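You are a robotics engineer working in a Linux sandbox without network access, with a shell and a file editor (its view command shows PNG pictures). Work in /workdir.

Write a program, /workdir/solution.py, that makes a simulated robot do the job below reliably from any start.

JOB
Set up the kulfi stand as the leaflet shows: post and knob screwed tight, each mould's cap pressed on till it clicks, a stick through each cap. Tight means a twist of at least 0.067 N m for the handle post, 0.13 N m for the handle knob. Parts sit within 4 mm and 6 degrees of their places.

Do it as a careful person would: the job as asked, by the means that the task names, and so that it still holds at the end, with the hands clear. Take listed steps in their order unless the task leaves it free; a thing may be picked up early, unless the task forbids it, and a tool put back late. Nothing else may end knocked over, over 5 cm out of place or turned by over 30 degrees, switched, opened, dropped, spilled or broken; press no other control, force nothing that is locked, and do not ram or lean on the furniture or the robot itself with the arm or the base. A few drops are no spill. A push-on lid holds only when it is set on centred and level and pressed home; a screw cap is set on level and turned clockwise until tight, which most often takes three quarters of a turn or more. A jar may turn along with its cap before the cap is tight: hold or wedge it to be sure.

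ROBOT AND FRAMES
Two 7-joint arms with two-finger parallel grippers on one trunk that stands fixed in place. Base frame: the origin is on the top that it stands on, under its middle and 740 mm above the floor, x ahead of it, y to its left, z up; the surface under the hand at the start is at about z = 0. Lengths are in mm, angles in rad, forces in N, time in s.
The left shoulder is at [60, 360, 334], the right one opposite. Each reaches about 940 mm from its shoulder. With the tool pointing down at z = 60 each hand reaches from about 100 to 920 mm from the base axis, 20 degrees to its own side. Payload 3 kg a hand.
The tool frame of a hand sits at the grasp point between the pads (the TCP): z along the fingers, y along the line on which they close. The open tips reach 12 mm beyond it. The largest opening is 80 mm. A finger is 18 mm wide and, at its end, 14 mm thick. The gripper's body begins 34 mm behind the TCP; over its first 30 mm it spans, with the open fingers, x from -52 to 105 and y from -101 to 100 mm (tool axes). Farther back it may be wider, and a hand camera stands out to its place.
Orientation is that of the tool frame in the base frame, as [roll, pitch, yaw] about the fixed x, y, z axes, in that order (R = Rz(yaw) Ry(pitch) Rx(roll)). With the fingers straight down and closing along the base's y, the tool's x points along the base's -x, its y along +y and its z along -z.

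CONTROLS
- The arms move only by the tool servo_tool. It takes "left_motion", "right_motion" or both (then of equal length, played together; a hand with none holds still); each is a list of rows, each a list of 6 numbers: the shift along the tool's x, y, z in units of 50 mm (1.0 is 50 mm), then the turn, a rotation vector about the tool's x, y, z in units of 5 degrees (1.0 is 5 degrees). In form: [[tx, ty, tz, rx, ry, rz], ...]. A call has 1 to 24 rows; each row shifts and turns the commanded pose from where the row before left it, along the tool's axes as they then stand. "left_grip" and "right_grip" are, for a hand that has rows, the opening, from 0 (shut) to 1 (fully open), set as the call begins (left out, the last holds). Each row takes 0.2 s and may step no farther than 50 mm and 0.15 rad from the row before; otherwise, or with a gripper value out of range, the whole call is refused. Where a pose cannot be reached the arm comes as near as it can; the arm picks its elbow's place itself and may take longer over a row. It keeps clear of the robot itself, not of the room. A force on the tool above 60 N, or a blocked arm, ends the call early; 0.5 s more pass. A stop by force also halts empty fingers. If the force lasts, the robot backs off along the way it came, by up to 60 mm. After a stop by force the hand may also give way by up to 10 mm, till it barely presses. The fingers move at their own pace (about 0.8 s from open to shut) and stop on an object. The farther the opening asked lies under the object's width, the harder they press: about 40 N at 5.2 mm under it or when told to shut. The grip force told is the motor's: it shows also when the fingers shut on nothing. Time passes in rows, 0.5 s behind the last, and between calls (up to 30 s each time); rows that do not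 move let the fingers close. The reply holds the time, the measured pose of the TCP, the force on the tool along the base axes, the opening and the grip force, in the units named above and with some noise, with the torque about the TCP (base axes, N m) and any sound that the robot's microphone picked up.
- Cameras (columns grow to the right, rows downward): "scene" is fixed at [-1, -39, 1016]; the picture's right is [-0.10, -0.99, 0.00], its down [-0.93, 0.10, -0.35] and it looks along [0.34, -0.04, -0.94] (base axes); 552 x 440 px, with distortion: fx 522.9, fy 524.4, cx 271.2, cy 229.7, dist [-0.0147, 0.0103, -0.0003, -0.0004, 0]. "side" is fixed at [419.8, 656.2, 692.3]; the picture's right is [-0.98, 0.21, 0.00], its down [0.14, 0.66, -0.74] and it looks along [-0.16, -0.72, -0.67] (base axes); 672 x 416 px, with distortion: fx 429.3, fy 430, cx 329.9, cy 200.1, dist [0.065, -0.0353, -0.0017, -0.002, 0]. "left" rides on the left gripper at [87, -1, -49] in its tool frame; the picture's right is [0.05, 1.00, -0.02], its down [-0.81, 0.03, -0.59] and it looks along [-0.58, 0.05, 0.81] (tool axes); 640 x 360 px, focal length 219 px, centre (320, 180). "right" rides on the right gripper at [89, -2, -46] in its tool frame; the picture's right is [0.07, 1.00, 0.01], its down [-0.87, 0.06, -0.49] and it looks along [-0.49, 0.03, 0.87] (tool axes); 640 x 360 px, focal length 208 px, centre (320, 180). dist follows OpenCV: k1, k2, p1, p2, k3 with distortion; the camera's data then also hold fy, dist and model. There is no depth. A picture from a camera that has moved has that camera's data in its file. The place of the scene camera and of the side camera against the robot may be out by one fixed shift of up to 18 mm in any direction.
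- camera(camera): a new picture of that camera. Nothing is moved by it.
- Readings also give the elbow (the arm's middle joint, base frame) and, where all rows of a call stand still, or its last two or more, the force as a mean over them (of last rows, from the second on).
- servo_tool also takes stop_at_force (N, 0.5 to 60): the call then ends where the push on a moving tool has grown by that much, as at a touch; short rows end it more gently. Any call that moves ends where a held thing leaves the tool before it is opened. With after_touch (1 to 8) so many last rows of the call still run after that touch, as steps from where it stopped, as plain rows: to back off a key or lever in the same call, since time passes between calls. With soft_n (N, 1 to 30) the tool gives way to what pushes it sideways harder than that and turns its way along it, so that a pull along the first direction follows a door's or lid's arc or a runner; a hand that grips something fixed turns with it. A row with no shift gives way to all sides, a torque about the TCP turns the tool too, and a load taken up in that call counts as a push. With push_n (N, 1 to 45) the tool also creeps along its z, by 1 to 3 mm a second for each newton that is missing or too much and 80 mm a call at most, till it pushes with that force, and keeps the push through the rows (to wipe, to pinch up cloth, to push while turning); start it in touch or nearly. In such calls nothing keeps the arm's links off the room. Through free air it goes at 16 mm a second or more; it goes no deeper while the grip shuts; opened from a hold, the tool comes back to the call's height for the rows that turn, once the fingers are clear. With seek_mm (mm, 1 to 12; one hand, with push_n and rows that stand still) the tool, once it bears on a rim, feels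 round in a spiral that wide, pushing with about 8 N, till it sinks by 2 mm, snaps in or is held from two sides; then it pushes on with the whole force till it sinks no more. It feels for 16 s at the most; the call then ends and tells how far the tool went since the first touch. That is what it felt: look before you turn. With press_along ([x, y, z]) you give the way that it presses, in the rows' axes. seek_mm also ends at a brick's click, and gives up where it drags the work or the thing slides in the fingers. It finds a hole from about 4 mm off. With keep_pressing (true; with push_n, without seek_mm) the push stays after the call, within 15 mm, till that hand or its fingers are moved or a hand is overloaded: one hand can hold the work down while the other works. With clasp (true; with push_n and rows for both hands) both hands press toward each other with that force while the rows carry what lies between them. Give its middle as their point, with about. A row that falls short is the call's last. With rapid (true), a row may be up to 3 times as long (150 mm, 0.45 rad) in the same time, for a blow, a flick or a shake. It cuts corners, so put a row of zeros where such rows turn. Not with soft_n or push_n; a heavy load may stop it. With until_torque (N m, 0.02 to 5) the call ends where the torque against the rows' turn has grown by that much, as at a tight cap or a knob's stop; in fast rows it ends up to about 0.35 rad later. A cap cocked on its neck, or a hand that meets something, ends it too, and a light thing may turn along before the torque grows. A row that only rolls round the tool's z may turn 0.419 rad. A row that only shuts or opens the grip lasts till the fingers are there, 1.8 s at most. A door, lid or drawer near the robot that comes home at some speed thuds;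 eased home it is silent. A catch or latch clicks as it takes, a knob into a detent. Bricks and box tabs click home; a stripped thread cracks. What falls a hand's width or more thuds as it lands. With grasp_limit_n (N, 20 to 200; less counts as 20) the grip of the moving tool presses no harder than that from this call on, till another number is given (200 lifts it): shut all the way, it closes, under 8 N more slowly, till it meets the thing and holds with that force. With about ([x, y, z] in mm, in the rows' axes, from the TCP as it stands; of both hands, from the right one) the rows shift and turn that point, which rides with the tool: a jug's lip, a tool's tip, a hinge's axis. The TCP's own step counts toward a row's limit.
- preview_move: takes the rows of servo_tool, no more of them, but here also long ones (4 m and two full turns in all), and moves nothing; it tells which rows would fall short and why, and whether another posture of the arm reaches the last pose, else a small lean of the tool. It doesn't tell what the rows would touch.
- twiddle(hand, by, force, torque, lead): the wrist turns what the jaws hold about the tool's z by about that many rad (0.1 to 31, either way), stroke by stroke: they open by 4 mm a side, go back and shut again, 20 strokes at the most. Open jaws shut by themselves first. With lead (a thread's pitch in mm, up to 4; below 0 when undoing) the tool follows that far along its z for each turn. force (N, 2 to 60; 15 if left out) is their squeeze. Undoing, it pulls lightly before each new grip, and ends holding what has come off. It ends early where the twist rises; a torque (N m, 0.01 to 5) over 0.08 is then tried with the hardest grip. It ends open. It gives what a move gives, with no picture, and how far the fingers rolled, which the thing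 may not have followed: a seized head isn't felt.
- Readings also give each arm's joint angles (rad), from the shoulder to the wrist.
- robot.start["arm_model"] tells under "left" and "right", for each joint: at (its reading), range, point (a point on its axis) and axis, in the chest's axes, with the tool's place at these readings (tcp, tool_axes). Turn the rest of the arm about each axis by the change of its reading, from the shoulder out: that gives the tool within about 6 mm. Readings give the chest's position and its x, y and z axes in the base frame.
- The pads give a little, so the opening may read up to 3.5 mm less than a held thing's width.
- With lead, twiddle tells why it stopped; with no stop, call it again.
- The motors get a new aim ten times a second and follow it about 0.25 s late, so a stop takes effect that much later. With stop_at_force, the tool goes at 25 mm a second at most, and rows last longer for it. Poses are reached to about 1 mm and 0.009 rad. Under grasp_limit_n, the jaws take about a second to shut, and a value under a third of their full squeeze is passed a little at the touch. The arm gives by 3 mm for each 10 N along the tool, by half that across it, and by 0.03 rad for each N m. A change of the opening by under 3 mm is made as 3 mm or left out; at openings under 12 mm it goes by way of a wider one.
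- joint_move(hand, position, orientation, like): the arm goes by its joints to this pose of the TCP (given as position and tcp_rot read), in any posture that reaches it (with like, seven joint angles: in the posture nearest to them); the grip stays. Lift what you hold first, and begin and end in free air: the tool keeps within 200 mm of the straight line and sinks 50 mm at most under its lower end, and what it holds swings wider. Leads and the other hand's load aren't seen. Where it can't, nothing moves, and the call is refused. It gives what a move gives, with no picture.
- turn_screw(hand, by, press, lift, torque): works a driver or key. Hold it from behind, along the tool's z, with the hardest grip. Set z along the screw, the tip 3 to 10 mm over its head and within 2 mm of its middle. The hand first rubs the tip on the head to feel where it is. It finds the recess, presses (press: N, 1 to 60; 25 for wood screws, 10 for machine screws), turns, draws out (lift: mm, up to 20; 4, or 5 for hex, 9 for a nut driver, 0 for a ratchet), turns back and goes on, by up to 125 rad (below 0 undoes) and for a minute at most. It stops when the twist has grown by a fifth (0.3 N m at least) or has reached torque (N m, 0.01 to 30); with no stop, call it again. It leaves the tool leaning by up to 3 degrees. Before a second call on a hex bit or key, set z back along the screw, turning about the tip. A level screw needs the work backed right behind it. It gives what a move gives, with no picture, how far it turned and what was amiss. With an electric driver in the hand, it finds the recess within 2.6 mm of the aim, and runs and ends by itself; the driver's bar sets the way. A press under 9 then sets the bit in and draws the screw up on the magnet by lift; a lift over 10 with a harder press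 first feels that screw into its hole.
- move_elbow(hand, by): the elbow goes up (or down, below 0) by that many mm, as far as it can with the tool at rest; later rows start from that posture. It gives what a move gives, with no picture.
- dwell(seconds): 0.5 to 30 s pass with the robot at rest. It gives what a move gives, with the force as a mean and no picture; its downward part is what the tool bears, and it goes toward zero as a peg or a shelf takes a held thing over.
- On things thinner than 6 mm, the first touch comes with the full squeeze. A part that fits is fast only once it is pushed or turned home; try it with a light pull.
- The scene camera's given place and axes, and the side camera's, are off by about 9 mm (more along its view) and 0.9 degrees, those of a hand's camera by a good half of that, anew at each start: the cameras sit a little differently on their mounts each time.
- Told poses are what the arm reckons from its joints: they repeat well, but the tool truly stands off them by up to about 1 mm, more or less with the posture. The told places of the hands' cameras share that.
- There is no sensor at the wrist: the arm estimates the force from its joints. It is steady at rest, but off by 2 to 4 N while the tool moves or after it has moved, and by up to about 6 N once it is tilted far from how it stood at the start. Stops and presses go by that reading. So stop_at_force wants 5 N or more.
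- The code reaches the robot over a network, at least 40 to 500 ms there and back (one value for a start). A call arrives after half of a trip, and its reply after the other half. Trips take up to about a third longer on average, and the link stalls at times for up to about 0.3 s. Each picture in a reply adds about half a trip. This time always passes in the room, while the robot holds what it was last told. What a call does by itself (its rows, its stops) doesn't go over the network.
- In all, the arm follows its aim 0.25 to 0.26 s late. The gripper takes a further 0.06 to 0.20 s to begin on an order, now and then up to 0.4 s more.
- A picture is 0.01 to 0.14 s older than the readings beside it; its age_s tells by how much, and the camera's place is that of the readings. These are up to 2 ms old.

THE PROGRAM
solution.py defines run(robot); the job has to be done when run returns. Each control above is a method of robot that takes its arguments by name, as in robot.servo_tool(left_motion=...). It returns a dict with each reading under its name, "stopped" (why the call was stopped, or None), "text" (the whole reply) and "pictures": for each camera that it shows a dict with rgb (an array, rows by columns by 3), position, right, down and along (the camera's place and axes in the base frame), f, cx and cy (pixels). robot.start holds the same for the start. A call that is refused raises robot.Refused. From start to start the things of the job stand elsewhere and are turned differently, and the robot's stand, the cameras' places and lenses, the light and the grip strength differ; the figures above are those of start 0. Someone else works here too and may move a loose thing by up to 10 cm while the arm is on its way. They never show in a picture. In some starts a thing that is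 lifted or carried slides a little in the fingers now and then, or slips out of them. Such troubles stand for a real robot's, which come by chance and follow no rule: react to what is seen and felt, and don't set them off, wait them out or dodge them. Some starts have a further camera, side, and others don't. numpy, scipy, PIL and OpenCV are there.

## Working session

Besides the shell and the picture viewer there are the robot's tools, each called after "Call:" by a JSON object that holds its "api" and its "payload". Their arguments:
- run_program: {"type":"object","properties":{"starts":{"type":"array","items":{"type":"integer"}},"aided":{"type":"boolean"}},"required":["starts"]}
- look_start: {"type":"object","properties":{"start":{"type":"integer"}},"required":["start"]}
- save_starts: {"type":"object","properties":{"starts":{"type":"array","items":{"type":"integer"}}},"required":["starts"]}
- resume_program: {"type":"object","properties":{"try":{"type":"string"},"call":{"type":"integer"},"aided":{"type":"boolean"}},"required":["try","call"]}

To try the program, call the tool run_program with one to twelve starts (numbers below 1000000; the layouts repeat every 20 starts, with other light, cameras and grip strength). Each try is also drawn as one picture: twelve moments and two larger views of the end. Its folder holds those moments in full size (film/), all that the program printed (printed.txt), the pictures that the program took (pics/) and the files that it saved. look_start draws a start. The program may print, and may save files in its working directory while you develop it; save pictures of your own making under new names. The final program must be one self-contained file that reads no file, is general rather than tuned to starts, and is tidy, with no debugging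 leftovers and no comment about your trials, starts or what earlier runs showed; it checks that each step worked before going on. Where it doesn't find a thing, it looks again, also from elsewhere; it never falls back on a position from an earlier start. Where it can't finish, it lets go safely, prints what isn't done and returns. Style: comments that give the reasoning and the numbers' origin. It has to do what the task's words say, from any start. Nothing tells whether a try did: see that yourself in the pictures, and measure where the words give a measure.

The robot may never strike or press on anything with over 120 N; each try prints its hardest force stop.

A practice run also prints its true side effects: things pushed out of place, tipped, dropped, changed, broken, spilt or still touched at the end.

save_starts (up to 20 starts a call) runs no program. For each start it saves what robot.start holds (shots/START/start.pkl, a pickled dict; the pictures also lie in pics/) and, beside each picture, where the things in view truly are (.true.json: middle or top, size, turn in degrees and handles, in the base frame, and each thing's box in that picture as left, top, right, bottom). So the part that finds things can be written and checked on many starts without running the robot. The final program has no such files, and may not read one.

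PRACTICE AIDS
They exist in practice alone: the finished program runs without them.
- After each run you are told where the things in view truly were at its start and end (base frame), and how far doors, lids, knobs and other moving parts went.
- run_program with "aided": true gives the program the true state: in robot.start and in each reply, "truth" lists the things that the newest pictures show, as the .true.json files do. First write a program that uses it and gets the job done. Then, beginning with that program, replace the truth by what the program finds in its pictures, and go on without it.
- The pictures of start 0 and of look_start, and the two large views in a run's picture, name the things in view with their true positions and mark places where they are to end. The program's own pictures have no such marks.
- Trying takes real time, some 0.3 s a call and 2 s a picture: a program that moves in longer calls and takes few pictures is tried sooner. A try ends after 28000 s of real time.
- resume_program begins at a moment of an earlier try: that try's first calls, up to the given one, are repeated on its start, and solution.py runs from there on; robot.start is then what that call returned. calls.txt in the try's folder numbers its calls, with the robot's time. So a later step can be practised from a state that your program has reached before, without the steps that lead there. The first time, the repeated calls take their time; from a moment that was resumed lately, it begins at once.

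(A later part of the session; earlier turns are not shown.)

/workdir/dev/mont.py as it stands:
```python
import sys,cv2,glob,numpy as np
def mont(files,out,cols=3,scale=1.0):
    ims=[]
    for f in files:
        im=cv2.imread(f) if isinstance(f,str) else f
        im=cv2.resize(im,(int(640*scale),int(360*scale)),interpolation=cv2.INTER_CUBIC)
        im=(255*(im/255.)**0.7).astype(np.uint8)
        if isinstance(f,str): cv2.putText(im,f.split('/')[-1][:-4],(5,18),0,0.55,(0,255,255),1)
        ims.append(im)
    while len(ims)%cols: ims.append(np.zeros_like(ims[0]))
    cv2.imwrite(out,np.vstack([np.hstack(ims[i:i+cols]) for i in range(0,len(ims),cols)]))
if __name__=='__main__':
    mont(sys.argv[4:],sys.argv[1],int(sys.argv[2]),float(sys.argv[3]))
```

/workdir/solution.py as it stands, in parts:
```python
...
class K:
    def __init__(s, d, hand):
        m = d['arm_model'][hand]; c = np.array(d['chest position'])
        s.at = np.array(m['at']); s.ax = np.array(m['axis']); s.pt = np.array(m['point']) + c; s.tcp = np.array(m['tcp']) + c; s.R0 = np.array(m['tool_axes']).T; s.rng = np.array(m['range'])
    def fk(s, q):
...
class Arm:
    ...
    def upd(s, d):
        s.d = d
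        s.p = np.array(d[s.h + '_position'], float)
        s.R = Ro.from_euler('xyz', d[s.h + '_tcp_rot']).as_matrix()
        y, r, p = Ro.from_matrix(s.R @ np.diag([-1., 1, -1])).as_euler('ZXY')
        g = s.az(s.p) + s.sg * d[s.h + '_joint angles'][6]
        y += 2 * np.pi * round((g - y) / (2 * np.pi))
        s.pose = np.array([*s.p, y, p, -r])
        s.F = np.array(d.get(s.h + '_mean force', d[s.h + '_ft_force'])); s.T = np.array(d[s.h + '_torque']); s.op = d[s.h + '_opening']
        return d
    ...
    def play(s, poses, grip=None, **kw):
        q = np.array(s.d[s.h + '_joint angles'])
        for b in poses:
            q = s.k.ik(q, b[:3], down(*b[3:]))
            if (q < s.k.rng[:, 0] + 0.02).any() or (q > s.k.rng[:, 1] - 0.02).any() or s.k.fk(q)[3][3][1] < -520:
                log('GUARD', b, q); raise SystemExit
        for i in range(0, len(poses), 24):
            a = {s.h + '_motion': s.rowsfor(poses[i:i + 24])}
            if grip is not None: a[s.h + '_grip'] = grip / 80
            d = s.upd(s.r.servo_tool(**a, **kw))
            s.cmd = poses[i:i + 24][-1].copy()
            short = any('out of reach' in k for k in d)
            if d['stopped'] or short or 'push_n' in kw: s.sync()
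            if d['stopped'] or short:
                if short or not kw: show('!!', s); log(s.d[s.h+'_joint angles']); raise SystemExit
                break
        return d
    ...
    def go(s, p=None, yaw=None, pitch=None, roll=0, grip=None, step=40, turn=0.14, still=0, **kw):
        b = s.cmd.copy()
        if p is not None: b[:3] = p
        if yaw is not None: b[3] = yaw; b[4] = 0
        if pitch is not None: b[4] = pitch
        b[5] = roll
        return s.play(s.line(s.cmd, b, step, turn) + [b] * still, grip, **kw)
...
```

View /workdir/v/a.png

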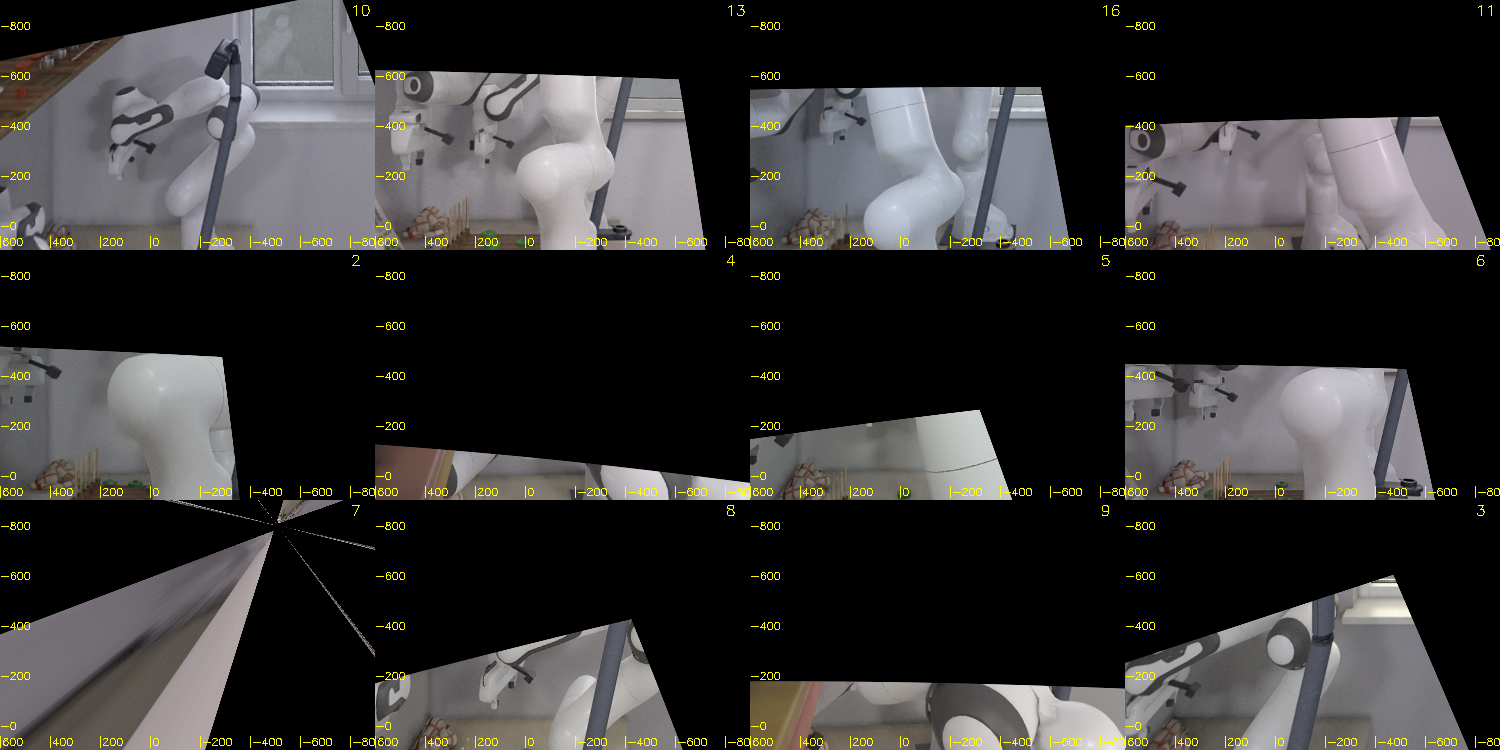

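```bash
cd /workdir; cat > dev/p1_motion.py <<'E'
"""Sets up the kulfi stand: post, knob, six moulds, six caps, six sticks.

Lengths are in mm, angles in rad. A hand's pose is [x, y, z, yaw, lean]: the jaws always close
along a level line, and the wrist leans by `lean` toward the heading `yaw`, away from its camera.
Every part is round and upright, so it may be set down with any yaw, but with the lean it was
taken with.
"""
import cv2
import numpy as np
from scipy.spatial.transform import Rotation

UP = np.array([0.0, 0.0, 1.0])


class Trouble(Exception):
    """A step did not go as planned; it may be tried again."""


def unit(angle):
    """Level unit vector(s) with this heading."""
    angle = np.asarray(angle, float)
    return np.stack([np.cos(angle), np.sin(angle), np.zeros_like(angle)], -1)


def heading(vector):
    return np.arctan2(vector[..., 1], vector[..., 0])


def span(vector):
    """Length of a vector's level part."""
    return np.hypot(vector[..., 0], vector[..., 1])


def wrap(angle, period=2 * np.pi):
    return (angle + period / 2) % period - period / 2


def tool_axes(pose):
    """The tool's x, y and z axes as columns, for one pose or many."""
    ahead, lean = unit(pose[..., 3]), pose[..., 4:5]
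    x = np.sin(lean) * UP - np.cos(lean) * ahead
    z = -np.cos(lean) * UP - np.sin(lean) * ahead
    return np.stack([x, np.cross(z, x), z], -1)


def shifted(pose, shift=0.0, up=0.0, turn=0.0):
    pose = np.array(pose, float)
    pose[..., :3] += shift + up * UP
    pose[..., 3] += turn
    return pose


def line(start, end, step=40.0, turn=0.13):
    """Poses from start (left out) to end; a row may go 50 mm and 0.15 rad at most."""
    way = end - start
    rows = int(max(np.linalg.norm(way[:3]) / step, np.linalg.norm(way[3:]) / turn)) + 1
    return start + way * np.arange(1, rows + 1)[:, None] / rows


def gap_to_columns(points, columns):
    """Distance of points (..., 3) from the nearest upright cylinder [x, y, radius, top]."""
    columns = np.asarray(columns, float)
    side = span(points[..., None, :2] - columns[:, :2]) - columns[:, 2]
    above = points[..., None, 2] - columns[:, 3]
    return np.where(np.minimum(side, above) > 0, np.hypot(side, above), np.maximum(side, above)).min(-1)


class Room:
    """Where the arms' links may not go. The robot keeps clear of itself, but not of the room.

    The kit lies in the corner of a counter. Measured from the stand, along the counter's edges,
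    the back wall is 380 ahead with a shelf over it, and the side wall 630 to the right with a
    window sill on it.
    """
    # The camera mast at the robot's middle: foot, bracket and pole, as [x, y, radius, top].
    MAST = [[0, 0, 52, 75], [45, 0, 35, 110], [-50, 0, 45, 120], [-15, 0, 25, 2000]]
    # Boxes as (lowest corner, highest corner) in [ahead, left, up]: back wall, shelf, wall, sill.
    BOXES = np.array([[[380, -3e3, -3e3], [3e3, 3e3, 3e3]], [[130, -3e3, 640], [3e3, 3e3, 3e3]],
                      [[-3e3, -3e3, -3e3], [3e3, -625, 3e3]], [[-3e3, -3e3, 410], [-255, -555, 500]]])

    def __init__(self):
        self.origin, self.axes = None, np.eye(3)

    def anchor(self, origin, yaw):
        self.origin, self.axes = origin.copy(), np.stack([unit(yaw), unit(yaw + np.pi / 2), UP], 1)

    def place(self, ahead, left):
        return self.origin + self.axes @ [ahead, left, 0]

    def gap(self, points):
        gap = gap_to_columns(points, self.MAST)
        if self.origin is None:
            return gap
        local = ((points - self.origin) @ self.axes)[..., None, :]
        outside = np.maximum(self.BOXES[:, 0] - local, local - self.BOXES[:, 1])
        to_box = np.linalg.norm(np.maximum(outside, 0), axis=-1) + np.minimum(outside.max(-1), 0)
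        return np.minimum(gap, to_box.min(-1))


class Arm:
    """One arm: its readings, a model of its joints, and moves that are checked before they run."""

    def __init__(self, robot, name, room):
        self.robot, self.name, self.room = robot, name, room
        self.side = 1 if name == "left" else -1
        model, chest = robot.start["arm_model"][name], np.array(robot.start["chest position"])
        self.at, self.limits = np.array(model["at"]), np.array(model["range"])
        self.joint_axes = np.array(model["axis"])
        self.joint_points = np.array(model["point"] + [model["tcp"]]) + chest
        self.model_tool = np.array(model["tool_axes"]).T
        self.base = self.joint_points[0] * [1, 1, 0]
        self.heard = ""
        self.read(robot.start)
        self.home = self.pose.copy()

    def read(self, reply):
        def get(key):
            return np.array(reply[f"{self.name}_{key}"], float)
        self.joints, self.opening = get("joint angles"), float(get("opening"))
        self.position = get("position")
        self.axes = Rotation.from_euler("xyz", get("tcp_rot")).as_matrix()
        self.push = reply.get(f"{self.name}_mean force", get("ft_force"))[2]
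        self.twist = get("torque")[2]
        self.heard += str(reply.get("heard", ""))
        # The last joint turns by almost a full circle, so it tells on which lap the yaw is.
        lap = self.bearing(self.position) + self.side * self.joints[6]
        yaw = lap + wrap(heading(self.axes[:, 1]) - np.pi / 2 - lap)
        self.pose = np.array([*self.position, yaw, np.arctan2(self.axes[2, 0], -self.axes[2, 2])])
        self.aim, self.aim_axes = self.pose, self.axes

    def bearing(self, point):
        return heading(point[..., :3] - self.base)

    # ---- the model -------------------------------------------------------------------------

    def forward(self, joints):
        """Joint axes, joint points with the TCP last, and tool axes, for rows of joint angles."""
        turn = np.tile(np.eye(3), (len(joints), 1, 1))
        axes, points = [], [np.tile(self.joint_points[0], (len(joints), 1))]
        for axis, link, angle in zip(self.joint_axes, np.diff(self.joint_points, axis=0), (joints - self.at).T):
            axes.append(turn @ axis)
            turn = turn @ Rotation.from_rotvec(angle[:, None] * axis).as_matrix()
            points.append(points[-1] + turn @ link)
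        return np.stack(axes, 1), np.stack(points, 1), turn @ self.model_tool

    def solve(self, joints, poses, free=1.0):
        """Least joint motion that reaches the poses, which is how the robot itself moves."""
        goal = tool_axes(poses)
        for _ in range(14):
            axes, points, tool = self.forward(joints)
            error = np.c_[(poses[:, :3] - points[:, 7]) / 1000,
                          Rotation.from_matrix(goal @ tool.swapaxes(1, 2)).as_rotvec()]
            reached = np.abs(error).max(1) < 1e-3
            if reached.all():
                break
            slope = np.concatenate([np.cross(axes, points[:, 7:] - points[:, :7]) / 1000, axes], 2) * free
            step = (slope @ np.linalg.solve(slope.swapaxes(1, 2) @ slope + 1e-4 * np.eye(6), error[..., None]))[..., 0]
            joints = joints + step / np.maximum(1, np.abs(step).max(1, keepdims=True) / 0.4)
        return joints, reached

    def upright(self, poses):
        """Joint angles with the elbow straight up (third joint at zero), and whether they will do."""
        bearing = self.bearing(poses)
        seed = np.tile([0, 0, 0, 2.2, 0, 0.9, 0], (len(poses), 1))
        seed[:, 0], seed[:, 6] = -self.side * bearing, self.side * (poses[:, 3] - bearing)
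        joints, reached = self.solve(seed, poses, (np.arange(7) != 2)[:, None])
        # A forearm that has to roll far is close to a stretched wrist, where the elbow swings out.
        return joints, reached & self.allowed(joints, 0.06, 15) & (np.abs(joints[:, 4]) < 1.0)

    def balls(self, joints):
        """Middles and radii of balls that cover upper arm, elbow, wrist, hand and camera."""
        axes, points, tool = self.forward(joints)
        balls = [(points[:, 1] + share * (points[:, 2] - points[:, 1]), 58) for share in (0.35, 0.6, 0.85)]
        balls += [(points[:, joint] + out * axes[:, joint], 56) for joint in (3, 5) for out in (-58, 58)]
        balls += [(points[:, 7] + tool @ middle, radius) for *middle, radius in
                  ([0, 0, -240, 50], [0, 0, -135, 45], [0, 72, -65, 35], [0, -72, -65, 35], [90, 0, -68, 25])]
        return np.stack([middle for middle, _ in balls], 1), np.array([radius for _, radius in balls])

    def room_gap(self, joints):
        middles, radii = self.balls(joints)
        return (self.room.gap(middles) - radii).min(1)

    def allowed(self, joints, joint_margin, room_margin):
        """A joint at its end makes the robot throw the elbow about, so that is ruled out too."""
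        to_end = np.minimum(joints - self.limits[:, 0], self.limits[:, 1] - joints).min(1)
        return (to_end > joint_margin) & (self.room_gap(joints) > room_margin)

    def eased(self, poses):
        """The poses, each moved away from the arm's base as far as the folded arm needs."""
        outward = unit(self.bearing(poses))[:, None] * np.arange(0, 260, 20)[:, None]
        tries = shifted(np.repeat(poses[:, None], outward.shape[1], 1), outward)
        good = self.upright(tries.reshape(-1, 5))[1].reshape(tries.shape[:2])
        good &= span(tries[..., :3] - self.base) > np.minimum(60 + tries[..., 2], 220)
        return tries[np.arange(len(poses)), good.argmax(1)], good.any(1)

    def can_follow(self, poses):
        joints = self.joints[None]
        room_margin = min(0.0, self.room_gap(joints)[0] - 3)
        for pose in poses:
            joints, reached = self.solve(joints, pose[None])
            if not (reached & self.allowed(joints, 0.015, room_margin))[0]:
                return False
        return True

    # ---- moves -----------------------------------------------------------------------------

    def rows(self, poses):
        rows, position, axes = [], self.aim[:3], self.aim_axes
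        for pose in poses:
            turn = Rotation.from_matrix(axes.T @ tool_axes(pose)).as_rotvec()
            rows.append(np.r_[axes.T @ (pose[:3] - position) / 50, np.degrees(turn) / 5].round(6).tolist())
            position, axes = pose[:3], tool_axes(pose)
        return rows

    def robot_can_follow(self, poses):
        """The robot's own word on the way, which includes its distance from itself."""
        poses = poses[np.unique(np.linspace(0, len(poses) - 1, 24).round().astype(int))]
        try:
            reply = self.robot.preview_move(**{f"{self.name}_motion": self.rows(poses)})
        except self.robot.Refused:
            return False
        return not any("fall short" in key for key in reply)

    def play(self, poses, opening=None, pressing=False, **options):
        """Runs the poses; True if a stop that was asked for ended them.

        Rows count from the robot's aim. In free air that is the measured pose; while the hand
        is `pressing`, the aim lies beyond it, and the arm's give makes the force.
        """
        if not self.can_follow(poses):
            raise Trouble(f"the {self.name} arm has no safe way there")
        if opening is not None:
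            options[f"{self.name}_grip"] = float(np.clip(opening / 80, 0, 1))
        for first in range(0, len(poses), 24):
            chunk = poses[first:first + 24]
            reply = self.robot.servo_tool(**{f"{self.name}_motion": self.rows(chunk)}, **options)
            self.read(reply)
            if any("out of reach" in key for key in reply):
                raise Trouble(f"the {self.name} arm fell short")
            if reply["stopped"]:
                if "stop_at_force" in options or "until_torque" in options:
                    return True
                raise Trouble(reply["stopped"])
            if pressing:
                self.aim, self.aim_axes = chunk[-1], tool_axes(chunk[-1])
        return False

    def move(self, pose, step=40.0, turn=0.13, rest=0, **options):
        return self.play(np.array([*line(self.aim, pose, step, turn)] + [pose] * rest), **options)

    def settle(self, pose, **options):
        """Moves there, then takes out what the joints' friction has left of the way."""
        self.move(pose, rest=1, **options)
        for _ in range(2):
            if span(self.pose - pose) > 0.4 or np.abs(self.axes - tool_axes(pose)).max() > 0.006:
                self.move(pose, rest=1)

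    def grip(self, opening, **options):
        self.play(self.aim[None], opening, **options)

    def straighten(self):
        """The elbow creeps sideways from move to move; this puts it back up, the hand at rest."""
        joints, good = self.upright(self.pose[None])
        if abs(self.joints[2]) > 0.2 and good[0]:
            turn = Rotation.from_matrix(self.axes).as_euler("xyz")
            try:
                self.read(self.robot.joint_move(hand=self.name, position=self.position.tolist(),
                                                orientation=turn.tolist(), like=joints[0].tolist()))
            except self.robot.Refused:
                pass

    def route(self, start, end, height):
        """Up to `height`, round the arm's base on an arc, and down to the end."""
        def polar(pose):
            return np.array([span(pose[:3] - self.base), self.bearing(pose), max(pose[2], height), *pose[3:]])
        a, b = polar(start), polar(end)
        length = np.linalg.norm((b - a)[:3] * [1, max(a[0], b[0], 350), 1])
        arc = np.linspace(a, b, int(max(length / 38, np.linalg.norm((b - a)[3:]) / 0.125)) + 2)
        arc[:, :3] = self.base + arc[:, :1] * unit(arc[:, 1]) + arc[:, 2:3] * UP
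        corners = [start, *self.eased(np.r_[line(start, arc[0]), arc[1:], line(arc[-1], end)][:-1])[0], end]
        return np.concatenate([line(p, q, 48, 0.14) for p, q in zip(corners, corners[1:])])

    def travel(self, pose, height, opening=None):
        way = self.route(self.pose, pose, height)
        if abs(self.joints[2]) > 0.2:
            self.play(way[:np.argmax(way[:, 2] > height - 1) + 1])
            self.straighten()
            way = self.route(self.pose, pose, height)
        self.play(np.r_[way, [pose]], opening)
E
cat > dev/survey0.py <<'E'

import pickle
np.set_printoptions(precision=2, suppress=True, linewidth=200)
LOG = open('log.txt', 'w')
def log(*a): print(*a, file=LOG, flush=True)
def run(robot):
    room = Room(); L, R = Arm(robot, 'left', room), Arm(robot, 'right', room); data = []
    def snap(a, tag):
        d = robot.camera(camera=a.name); p = d['pictures'][a.name]
        data.append(dict(arm=a.name, tag=tag, pic=p, p=a.position, R=a.axes, truth=d['truth'], opening=a.opening))
        log(a.name, tag, a.pose, a.joints, a.room_gap(a.joints[None]))
    def visit(a, pose, tag):
        pose, ok = a.eased(np.array([pose], float))
        if not ok[0]: log('skip', tag, pose); return
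        if not a.robot_can_follow(a.route(a.pose, pose[0], 170)): log('robot no', tag, pose); return
        try: a.travel(pose[0], 170, 80); snap(a, tag)
        except Trouble as e: log('TROUBLE', tag, pose, e)
    def aimed(a, pt, z, twist, lean):
        pose = np.array([*pt[:2], z, a.bearing(pt) + twist, lean]); A = tool_axes(pose)
        cam = A @ [88, 0, -47]; ray = A @ [-0.42, 0, 0.91]
        hit = cam + ray * (pt[2] - z - cam[2]) / ray[2]
        pose[:2] -= hit[:2]; return pose
    st = [t for t in robot.start['truth'] if t['name'].endswith('stand')][0]
    S = np.array([*st['centre'][:2], 0.]); room.anchor(S, np.radians(st['yaw'] + 90))
    log('start gaps', L.room_gap(L.joints[None]), R.room_gap(R.joints[None]))
    snap(L, 'start'); snap(R, 'start')
    for r, az, z, lean in ((400, -0.6, 250, 0.3), (300, -0.45, 270, 0.6), (300, -1.0, 270, 0.6), (400, -0.95, 270, 0.4)):
        visit(L, [*(L.base + r * unit(az))[:2], z, az, lean], 'wide')
    P = room.place(60, -470); visit(R, [*P[:2], 320, heading(room.axes[:, 0]), 0], 'park')
    views = ((0, 0.6, 175), (1.3, 0.25, 175), (0, 0.0, 200), (-1.3, 0.35, 175), (-2.5, 0.25, 175), (-1.0, 0.45, 260))
    for twist, lean, z in views: visit(L, aimed(L, S + 50 * UP, z, twist, lean), 'stand')
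    visit(L, aimed(L, room.place(40, 250), 200, 0, 0.45), 'board')
    P = L.base + 380 * unit(0.9); visit(L, [*P[:2], 300, 0.9, 0], 'park')
    for u, v, z, lean in ((20, -380, 260, 0.55), (-100, -260, 260, 0.6), (80, -260, 220, 0.3), (20, -150, 260, 0.55)):
        visit(R, aimed(R, room.place(u, v), z, 0, lean), 'board')
    for twist, lean, z in views: visit(R, aimed(R, S + 50 * UP, z, -twist, lean), 'stand')
    pickle.dump(data, open('data.pkl', 'wb'))
E
cat dev/p1_motion.py dev/survey0.py > solution.py
cat > dev/fake.py <<'E'
"""Kinematic stand-in for the robot, to check routes offline."""
import pickle, json, glob, numpy as np
from scipy.spatial.transform import Rotation as Ro
class Fake:
    class Refused(Exception): pass
    def __init__(s, n, M):
        s.start = pickle.load(open(f'/workdir/shots/{n}/start.pkl', 'rb')); s.M = M
        s.start['truth'] = json.load(open(f'/workdir/shots/{n}/pics/000_scene.true.json'))['things']
        s.d = dict(s.start); s.a = {h: M.Arm(s, h, M.Room()) for h in ('left', 'right')}
    def camera(s, camera): return s.start
    def preview_move(s, **k): return {}
    def joint_move(s, hand, position, orientation, like):
        s.d[hand + '_joint angles'] = like; s.a[hand].read(s.d); return s.d
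    def servo_tool(s, **k):
        for h, a in s.a.items():
            for r in k.get(h + '_motion', []):
                r = np.array(r); assert np.linalg.norm(r[:3]) <= 1 and np.linalg.norm(r[3:]) * np.radians(5) <= 0.15, r
                s.d[h + '_position'] = a.position + a.axes @ r[:3] * 50
                s.d[h + '_tcp_rot'] = Ro.from_matrix(a.axes @ Ro.from_rotvec(np.radians(5 * r[3:])).as_matrix()).as_euler('xyz')
                a.read(s.d); s.d[h + '_joint angles'] = a.solve(a.joints[None], a.pose[None])[0][0]; a.read(s.d)
        return s.d
E
mkdir -p /tmp/w; cd /tmp/w; time python3 - <<'E'
import sys; sys.path[:0]=['/workdir','/workdir/dev']
import solution as M, fake, numpy as np
for n in range(20):
    out=[]; M.log=lambda *a: out.append(a)
    M.run(fake.Fake(n,M))
    print(n, out[0][1:], [' '.join(map(str,o)) for o in out if o[0] in('skip','TROUBLE')])
E
```

```text
0 (array([1.55]), array([55.35])) []
1 (array([109.4]), array([67.59])) []
2 (array([33.72]), array([42.14])) []
3 (array([9.7]), array([21.82])) []
4 (array([61.37]), array([27.53])) []
5 (array([33.12]), array([72.14])) []
6 (array([59.69]), array([14.01])) []
7 (array([55.16]), array([57.86])) []
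8 (array([3.34]), array([99.72])) ['TROUBLE wide [[390.03 134.14 250.    -0.6    0.3 ]] the left arm has no safe way there', 'TROUBLE wide [[330.03 229.51 270.    -0.45   0.6 ]] the left arm has no safe way there', 'TROUBLE park [[296.11 657.66 300.     0.9    0.  ]] the left arm has no safe way there']
9 (array([17.]), array([50.13])) []
10 (array([79.35]), array([22.86])) []
11 (array([51.09]), array([1.15])) []
12 (array([47.66]), array([113.28])) []
13 (array([48.45]), array([19.02])) []
14 (array([53.93]), array([111.97])) []
15 (array([-8.78]), array([165.87])) ['skip wide [[390.13 134.24 250.    -0.6    0.3 ]]', 'skip wide [[330.13 229.61 270.    -0.45   0.6 ]]', 'skip wide [[222.09 107.66 270.    -1.     0.6 ]]', 'skip board [[213.76 108.51 200.    -1.02   0.45]]', 'skip park [[296.21 657.76 300.     0.9    0.  ]]']
16 (array([16.86]), array([11.67])) []
17 (array([22.52]), array([53.94])) []
18 (array([22.39]), array([30.52])) []
19 (array([25.92]), array([95.14])) []
real	0m15.234s
user	0m15.172s
sys	0m0.160s
```

```bash
cd /workdir; python3 - <<'E'
import pickle,numpy as np,cv2
d=pickle.load(open('shots/10/start.pkl','rb')); p=d['pictures']['side']
im=cv2.resize(np.ascontiguousarray(p['rgb'][...,::-1]),None,fx=2,fy=2,interpolation=cv2.INTER_CUBIC); im=(255*(im/255.)**.7).astype(np.uint8)
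a=np.radians(-1.5)
def pr(u,v,z):
    P=np.array([321+u*np.cos(a)-v*np.sin(a),37+u*np.sin(a)+v*np.cos(a),z]); Q=(P-p['position'])@np.array([p['right'],p['down'],p['along']]).T
    uv=cv2.projectPoints(Q[None],np.zeros(3),np.zeros(3),np.array([[p['f'],0,p['cx']],[0,p['fy'],p['cy']],[0,0,1.]]),np.array(p['dist'],float))[0].ravel()
    return tuple((uv*2).astype(int).tolist())
def ln(A,B,c): cv2.line(im,pr(*A),pr(*B),c,1,cv2.LINE_AA)
ln((385,-630,0),(385,600,0),(0,0,255)); ln((385,-630,0),(385,-630,900),(0,0,255)); ln((385,-630,0),(-400,-630,0),(0,0,255))
for z,c in ((600,(0,255,0)),(700,(0,255,255)),(800,(255,255,0))):
    ln((385,-630,z),(385,600,z),c); ln((135,-630,z),(135,600,z),c); ln((385,600,z),(135,600,z),c)
cv2.imwrite('v/a.png',im); print(p['position'])
E
```

```text
[-488.2 1395.5 1571.1]
```

View /workdir/v/a.png

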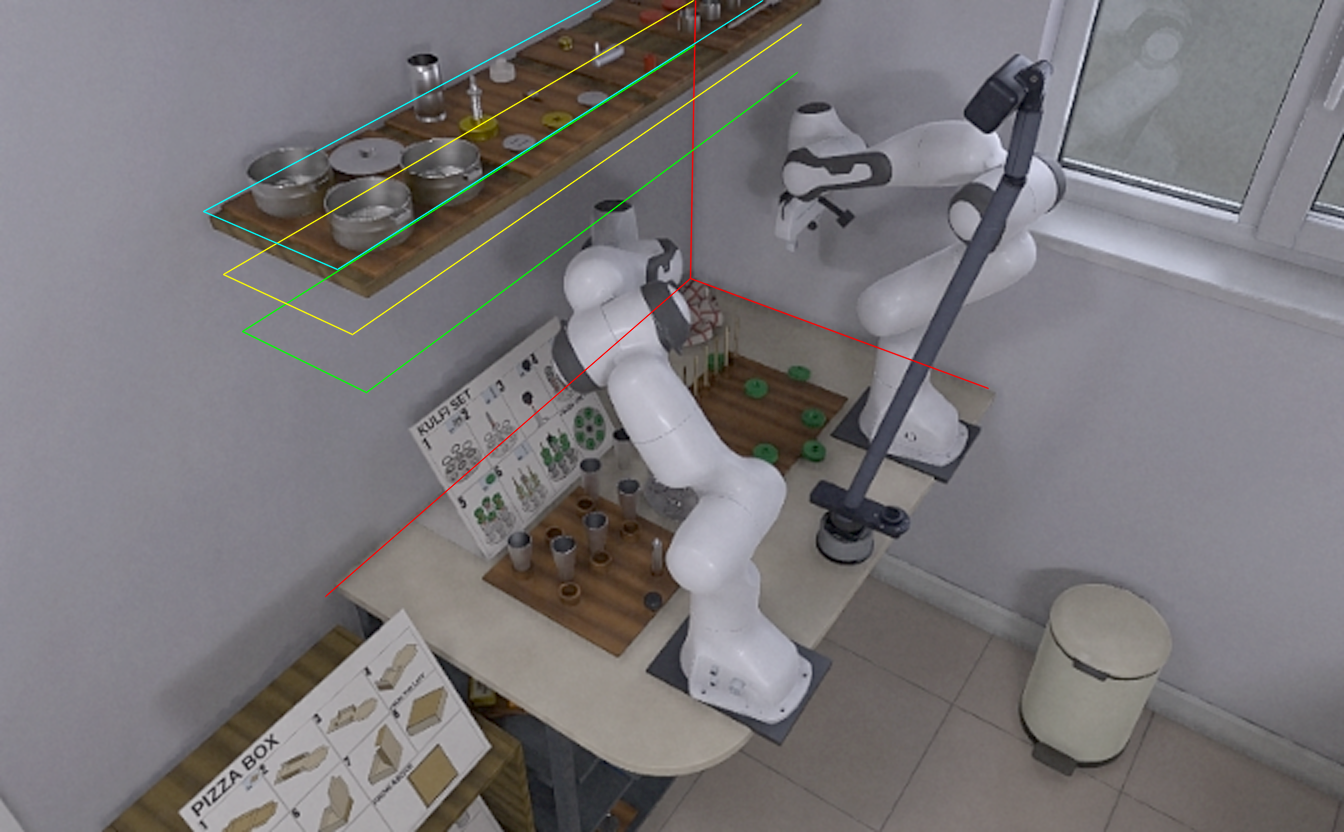

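```bash
cd /workdir; python3 - <<'E'
s=open('dev/p1_motion.py').read()
s=s.replace('''    the back wall is 380 ahead with a shelf over it, and the side wall 630 to the right with a
    window sill on it.''','''    the back wall is 380 ahead, and the side wall 625 to the right with a window sill on it. The
    leaflet leans toward the back wall at 50 degrees, from 200 ahead, left of the stand.''')
s=s.replace('''back wall, shelf, wall, sill.
    BOXES = np.array([[[380, -3e3, -3e3], [3e3, 3e3, 3e3]], [[130, -3e3, 640], [3e3, 3e3, 3e3]],
                      [[-3e3, -3e3, -3e3], [3e3, -625, 3e3]], [[-3e3, -3e3, 410], [-255, -555, 500]]])''','''back wall, side wall, sill.
    BOXES = np.array([[[380, -3e3, -3e3], [3e3, 3e3, 3e3]], [[-3e3, -3e3, -3e3], [3e3, -625, 3e3]],
                      [[-3e3, -3e3, 410], [-255, -555, 500]]])''')
s=s.replace('''        local = ((points - self.origin) @ self.axes)[..., None, :]
        outside = np.maximum(self.BOXES[:, 0] - local, local - self.BOXES[:, 1])
''','''        local = (points - self.origin) @ self.axes
        outside = np.maximum(self.BOXES[:, 0] - local[..., None, :], local[..., None, :] - self.BOXES[:, 1])
''').replace('''        return np.minimum(gap, to_box.min(-1))''','''        to_leaflet = np.maximum((local - [200, 0, 0]) @ [-0.77, 0, 0.64], -50 - local[..., 1])
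        return np.min([gap, to_box.min(-1), to_leaflet], 0)''')
open('dev/p1_motion.py','w').write(s)
s=open('dev/survey0.py').read()
s=s.replace("P = L.base + 380 * unit(0.9); visit(L, [*P[:2], 300, 0.9, 0], 'park')","az = heading(room.axes[:, 0]) + 0.95; P = L.base + 360 * unit(az); visit(L, [*P[:2], 300, az - 0.5, 0], 'park')")
open('dev/survey0.py','w').write(s)
E
cat dev/p1_motion.py dev/survey0.py > solution.py
cd /tmp/w; time python3 - <<'E'
import sys; sys.path[:0]=['/workdir','/workdir/dev']
import solution as M, fake, numpy as np
for n in range(20):
    out=[]; M.log=lambda *a: out.append(a)
    M.run(fake.Fake(n,M))
    o=[' '.join(map(str,o)) for o in out if o[0] in('skip','TROUBLE')]
    if o: print(n, o)
E
```

```text
8 ['TROUBLE park [[192.24 694.79 300.     0.69   0.  ]] the left arm has no safe way there']
15 ['TROUBLE park [[ 88.68 718.96 300.     0.99   0.  ]] the left arm has no safe way there']
real	0m16.030s
user	0m15.956s
sys	0m0.156s
```

```bash
cd /workdir; python3 - <<'E'
s=open('dev/p1_motion.py').read()
s=s.replace('''        """The poses, each moved away from the arm's base as far as the folded arm needs."""
        outward = unit(self.bearing(poses))[:, None] * np.arange(0, 260, 20)[:, None]
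''','''        """The poses, each moved from or toward the arm's base as far as joints and walls require."""
        outward = unit(self.bearing(poses))[:, None] * np.array(sorted(range(-140, 260, 20), key=abs))[:, None]
''')
open('dev/p1_motion.py','w').write(s)
s=open('dev/survey0.py').read()
s=s.replace("pose[0], 170","pose[0], 420 if (tag, a.name) == ('park', 'left') else 170")
open('dev/survey0.py','w').write(s)
E
cat dev/p1_motion.py dev/survey0.py > solution.py
cd /tmp/w; time python3 - <<'E'
import sys; sys.path[:0]=['/workdir','/workdir/dev']
import solution as M, fake, numpy as np
for n in range(20):
    out=[]; M.log=lambda *a: out.append(a)
    M.run(fake.Fake(n,M))
    o=[' '.join(map(str,o)) for o in out if o[0] in('skip','TROUBLE')]
    if o: print(n, o)
E
```

```text
real	0m21.085s
user	0m20.945s
sys	0m0.220s
```

Call:
{"api": "run_program", "payload": {"starts": [26,35], "aided": true}}

```text
start 26: the program ran to its end; ended at 108 s after 87 calls; force stops 0; side effects: none; picture: runs/027_start26/film.png
truly, at the start (base frame, mm): kulfi stand middle [285.0, 164.0, 22.0], turned -81.0 degrees; kulfi mould middle [244.0, 452.0, 38.0], turned 150.0 degrees; kulfi stick middle [434.0, 3.0, 59.0], turned 100.0 degrees; kulfi mould middle [409.0, 333.0, 38.0], turned -82.0 degrees; kulfi stick middle [441.0, -34.0, 59.0], turned 100.0 degrees; kulfi mould middle [407.0, 224.0, 30.0], turned 106.0 degrees; kulfi stick middle [447.0, -71.0, 59.0], turned 100.0 degrees; kulfi mould middle [341.0, 521.0, 38.0], turned -139.0 degrees; kulfi stick middle [454.0, -108.0, 59.0], turned 100.0 degrees; kulfi mould middle [319.0, 412.0, 38.0], turned -114.0 degrees; kulfi stick middle [460.0, -145.0, 59.0], turned 100.0 degrees; kulfi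 mould middle [351.0, 322.0, 38.0], turned 152.0 degrees; kulfi stick middle [467.0, -182.0, 59.0], turned 100.0 degrees; handle post middle [188.0, 349.0, 38.0], turned 111.0 degrees; handle knob middle [92.0, 466.0, 2.0], turned -72.0 degrees; kulfi mould cap middle [123.0, -88.0, -1.0], turned -139.0 degrees
truly, at the end (base frame, mm): kulfi stand middle [285.0, 164.0, 22.0], turned -81.0 degrees; kulfi mould middle [244.0, 452.0, 38.0], turned 150.0 degrees; kulfi stick middle [434.0, 3.0, 59.0], turned 100.0 degrees; kulfi mould middle [409.0, 333.0, 38.0], turned -82.0 degrees; kulfi stick middle [441.0, -34.0, 59.0], turned 100.0 degrees; kulfi mould middle [407.0, 224.0, 30.0], turned 106.0 degrees; kulfi stick middle [447.0, -71.0, 59.0], turned 100.0 degrees; kulfi mould middle [341.0, 521.0, 38.0], turned -139.0 degrees; kulfi stick middle [454.0, -108.0, 59.0], turned 100.0 degrees; kulfi mould middle [319.0, 412.0, 38.0], turned -114.0 degrees; kulfi stick middle [460.0, -145.0, 59.0], turned 100.0 degrees; kulfi mould middle [351.0, 322.0, 38.0], turned 152.0 degrees; kulfi stick middle [467.0, -182.0, 59.0], turned 100.0 degrees; handle post middle [188.0, 349.0, 38.0], turned 111.0 degrees; handle knob middle [92.0, 466.0, 2.0], turned -72.0 degrees; kulfi mould cap middle [123.0, -88.0, -1.0], turned -139.0 degrees

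start 35: the program ran to its end; ended at 96 s after 80 calls; force stops 0; side effects: none; picture: runs/027_start35/film.png
truly, at the start (base frame, mm): kulfi stand middle [275.0, -72.0, 23.0], turned -59.0 degrees; kulfi mould middle [168.0, 262.0, 40.0], turned -54.0 degrees; kulfi stick middle [479.0, -145.0, 62.0], turned 121.0 degrees; kulfi mould middle [170.0, 168.0, 40.0], turned 41.0 degrees; kulfi stick middle [499.0, -179.0, 62.0], turned 121.0 degrees; kulfi mould middle [250.0, 91.0, 40.0], turned -147.0 degrees; kulfi stick middle [519.0, -212.0, 62.0], turned 121.0 degrees; kulfi mould middle [382.0, 60.0, 32.0], turned -3.0 degrees; kulfi stick middle [539.0, -246.0, 62.0], turned 121.0 degrees; kulfi mould middle [257.0, 223.0, 40.0], turned 45.0 degrees; kulfi stick middle [564.0, -290.0, 62.0], turned -149.0 degrees; kulfi mould middle [304.0, 149.0, 40.0], turned 158.0 degrees; kulfi stick middle [579.0, -313.0, 62.0], turned 121.0 degrees; handle post middle [119.0, 84.0, 40.0], turned -138.0 degrees; handle knob middle [-26.0, 73.0, 3.0], turned 36.0 degrees; kulfi mould cap middle [226.0, -364.0, -1.0], turned 145.0 degrees
truly, at the end (base frame, mm): kulfi stand middle [275.0, -72.0, 23.0], turned -59.0 degrees; kulfi mould middle [168.0, 262.0, 40.0], turned -54.0 degrees; kulfi stick middle [479.0, -145.0, 62.0], turned 121.0 degrees; kulfi mould middle [170.0, 168.0, 40.0], turned 41.0 degrees; kulfi stick middle [499.0, -179.0, 62.0], turned 121.0 degrees; kulfi mould middle [250.0, 91.0, 40.0], turned -147.0 degrees; kulfi stick middle [519.0, -212.0, 62.0], turned 121.0 degrees; kulfi mould middle [382.0, 60.0, 32.0], turned -3.0 degrees; kulfi stick middle [539.0, -246.0, 62.0], turned 121.0 degrees; kulfi mould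 middle [257.0, 223.0, 40.0], turned 45.0 degrees; kulfi stick middle [564.0, -290.0, 62.0], turned -149.0 degrees; kulfi mould middle [304.0, 149.0, 40.0], turned 158.0 degrees; kulfi stick middle [579.0, -313.0, 62.0], turned 121.0 degrees; handle post middle [119.0, 84.0, 40.0], turned -138.0 degrees; handle knob middle [-26.0, 73.0, 3.0], turned 36.0 degrees; kulfi mould cap middle [226.0, -364.0, -1.0], turned 145.0 degrees
```

```bash
cd /workdir; ls -d runs/* | tail -2; grep -hv '^left\|^right' $(ls -d runs/*/log.txt | tail -2); D=$(ls -d runs/*start35); python3 dev/mont.py v/a.png 4 0.6 $(ls $D/pics/*.png | grep -v '/000_' | tail -20); du -sh $D; df -h /workdir | tail -1
```

```text
runs/027_start26
runs/027_start35
start gaps [32.26] [-28.72]
robot no stand [[245.94 195.35 175.     2.47   0.35]]
start gaps [30.56] [68.29]
TROUBLE park [[ 88.68 718.76 300.     0.99   0.  ]] stopped in row 13 (left hand): the arm was blocked (forearm on something outside); the commanded pose is now the measured one
29M	runs/027_start35
/dev/vda        252G  1.7G   80G   3% /
```

View /workdir/v/a.png

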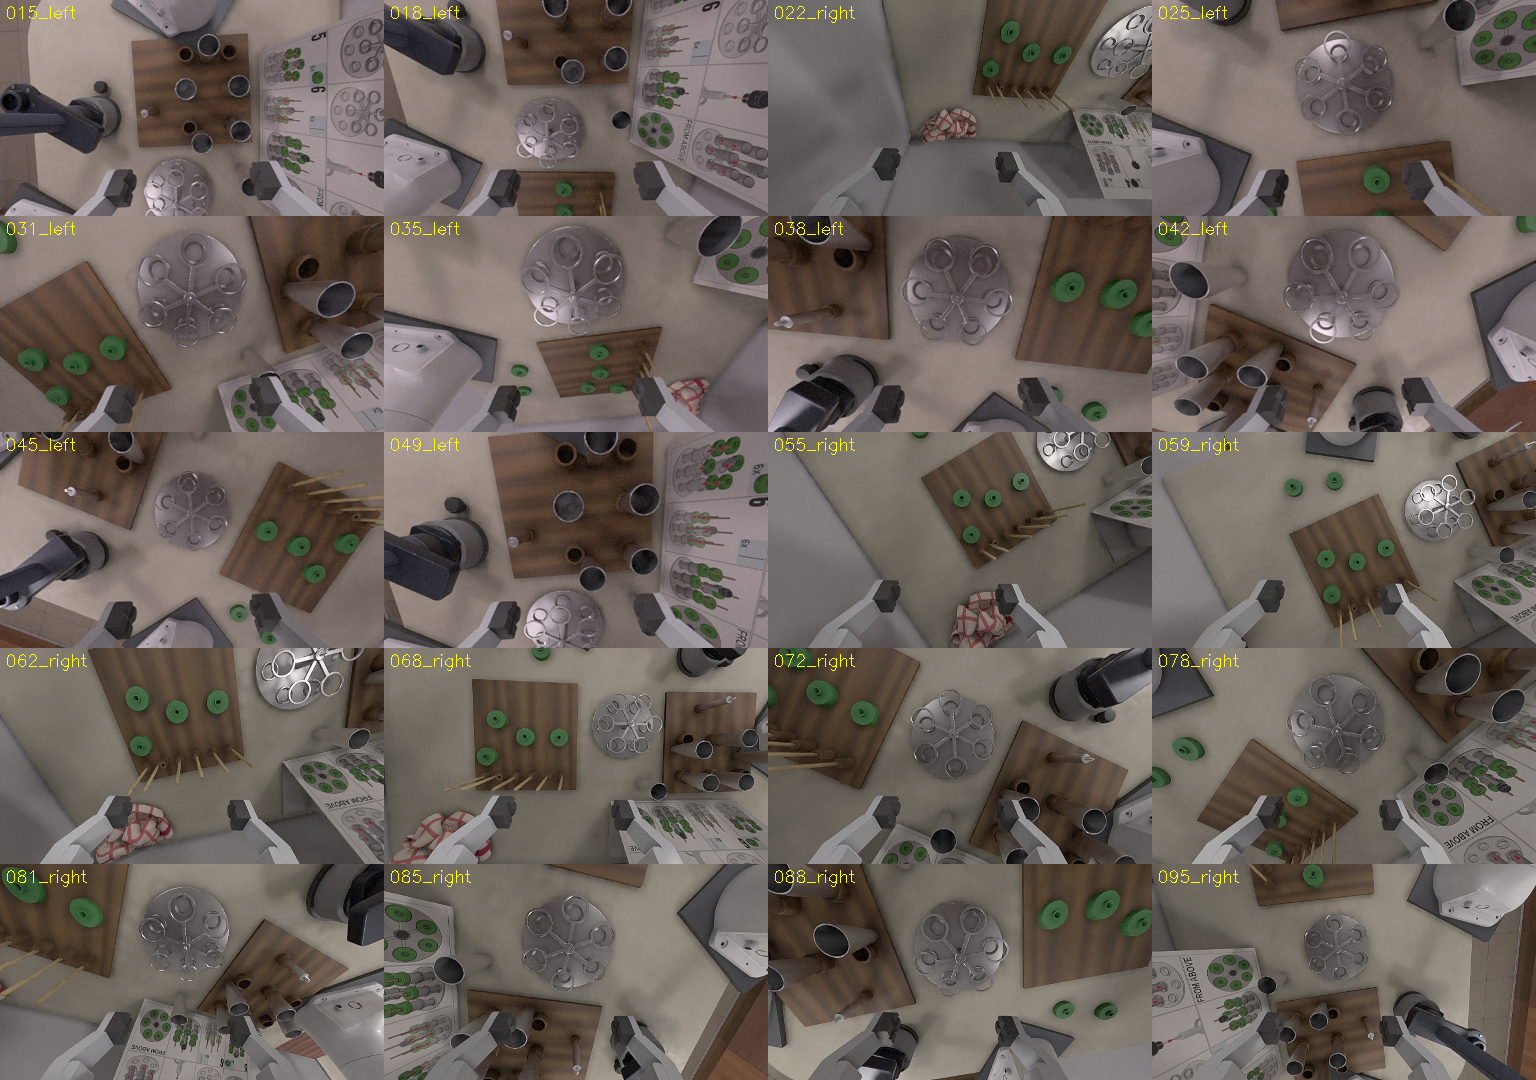

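```bash
cd /tmp/w; cat /workdir/runs/027_start35/printed.txt; python3 - <<'E'
import sys; sys.path[:0]=['/workdir','/workdir/dev']
import solution as M, fake, numpy as np, pickle
for n,h in ((26,'right'),(35,'left')):
    f=fake.Fake(n,M); room=M.Room(); a=M.Arm(f,h,room)
    st=[t for t in f.start['truth'] if t['name'].endswith('stand')][0]
    room.anchor(np.array([*st['centre'][:2],0.]),np.radians(st['yaw']+90))
    if n==26:
        m,r=a.balls(a.joints[None]); print(np.c_[(m[0]-room.origin)@room.axes,(room.gap(m)-r)[0]].round()); print(a.pose)
    else:
        way=a.route(np.array([213.76,108.51,200,-1.02,0.45]),np.array([88.68,718.76,300,0.99,0]),420)
        for i in (10,12,13,14,20,36):
            if i>=len(way): continue
            q=a.upright(way[i:i+1])[0]; m,r=a.balls(q); print(i,len(way),way[i],q); print(((m[0]-room.origin)@room.axes)[3:9].round().tolist())
E
cd /workdir; grep -n . runs/027_start35/calls.txt | sed -n 40,47p; grep left runs/027_start35/log.txt | tail -2
```

```text
[[-302. -483.  445.   14.]
 [-300. -483.  524.   18.]
 [-298. -483.  603.   67.]
 [-222. -551.  648.   18.]
 [-208. -435.  648.  134.]
 [ 148. -595.  523.  -26.]
 [ 162. -480.  523.   89.]
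 [ 242. -548.  556.   27.]
 [ 242. -548.  451.   32.]
 [ 253. -476.  381.   92.]
 [ 230. -619.  381.  -29.]
 [ 153. -534.  384.   66.]]
[ 609.2 -338.5  316.1    0.     0. ]
10 35 [330.8  212.55 420.    -0.6    0.36] [[ 0.52 -0.55  0.    2.34 -0.03  1.71 -0.08]]
[[-59.0, 536.0, 646.0], [42.0, 592.0, 646.0], [133.0, 193.0, 643.0], [234.0, 249.0, 646.0], [229.0, 139.0, 645.0], [214.0, 172.0, 546.0]]
12 35 [360.73 270.51 420.    -0.43   0.32] [[ 0.31 -0.56  0.    2.35 -0.04  1.67 -0.12]]
[[-70.0, 517.0, 645.0], [17.0, 593.0, 645.0], [187.0, 221.0, 642.0], [275.0, 296.0, 646.0], [292.0, 187.0, 648.0], [274.0, 214.0, 548.0]]
13 35 [351.44 305.59 420.    -0.35   0.3 ] [[ 0.21 -0.63  0.    2.4  -0.04  1.67 -0.13]]
[[-89.0, 521.0, 638.0], [-9.0, 605.0, 638.0], [197.0, 252.0, 641.0], [277.0, 336.0, 646.0], [305.0, 229.0, 649.0], [285.0, 253.0, 549.0]]
14 35 [338.3  337.72 420.    -0.27   0.28] [[ 0.11 -0.7   0.    2.45 -0.04  1.67 -0.15]]
[[-110.0, 521.0, 628.0], [-39.0, 613.0, 628.0], [202.0, 283.0, 640.0], [273.0, 374.0, 645.0], [311.0, 271.0, 651.0], [291.0, 292.0, 550.0]]
20 35 [260.94 482.74 420.     0.24   0.17] [[-0.51 -0.94  0.    2.59 -0.05  1.65 -0.27]]
[[-171.0, 430.0, 586.0], [-167.0, 546.0, 586.0], [218.0, 417.0, 636.0], [222.0, 533.0, 641.0], [312.0, 471.0, 657.0], [295.0, 476.0, 553.0]]
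40:40 45.3 s preview_move
41:41 48.5 s servo_tool
42:42 48.7 s camera
43:43 49.1 s preview_move
44:44 53.2 s servo_tool
45:45 53.4 s preview_move
46:46 56.2 s servo_tool
47:47 56.4 s camera
left board [214.2  108.6  200.3   -1.02   0.45] [ 1.04 -0.28 -0.02  2.71 -0.01  1.17  0.01] [116.75]
TROUBLE park [[ 88.68 718.76 300.     0.99   0.  ]] stopped in row 13 (left hand): the arm was blocked (forearm on something outside); the commanded pose is now the measured one
```

```bash
cd /workdir; python3 dev/mont.py v/a.png 3 0.8 runs/027_start35/film/{05,06,07,11}*.png shots/35/pics/000_side.png shots/26/pics/000_side.png
```

```text
(no output)
```

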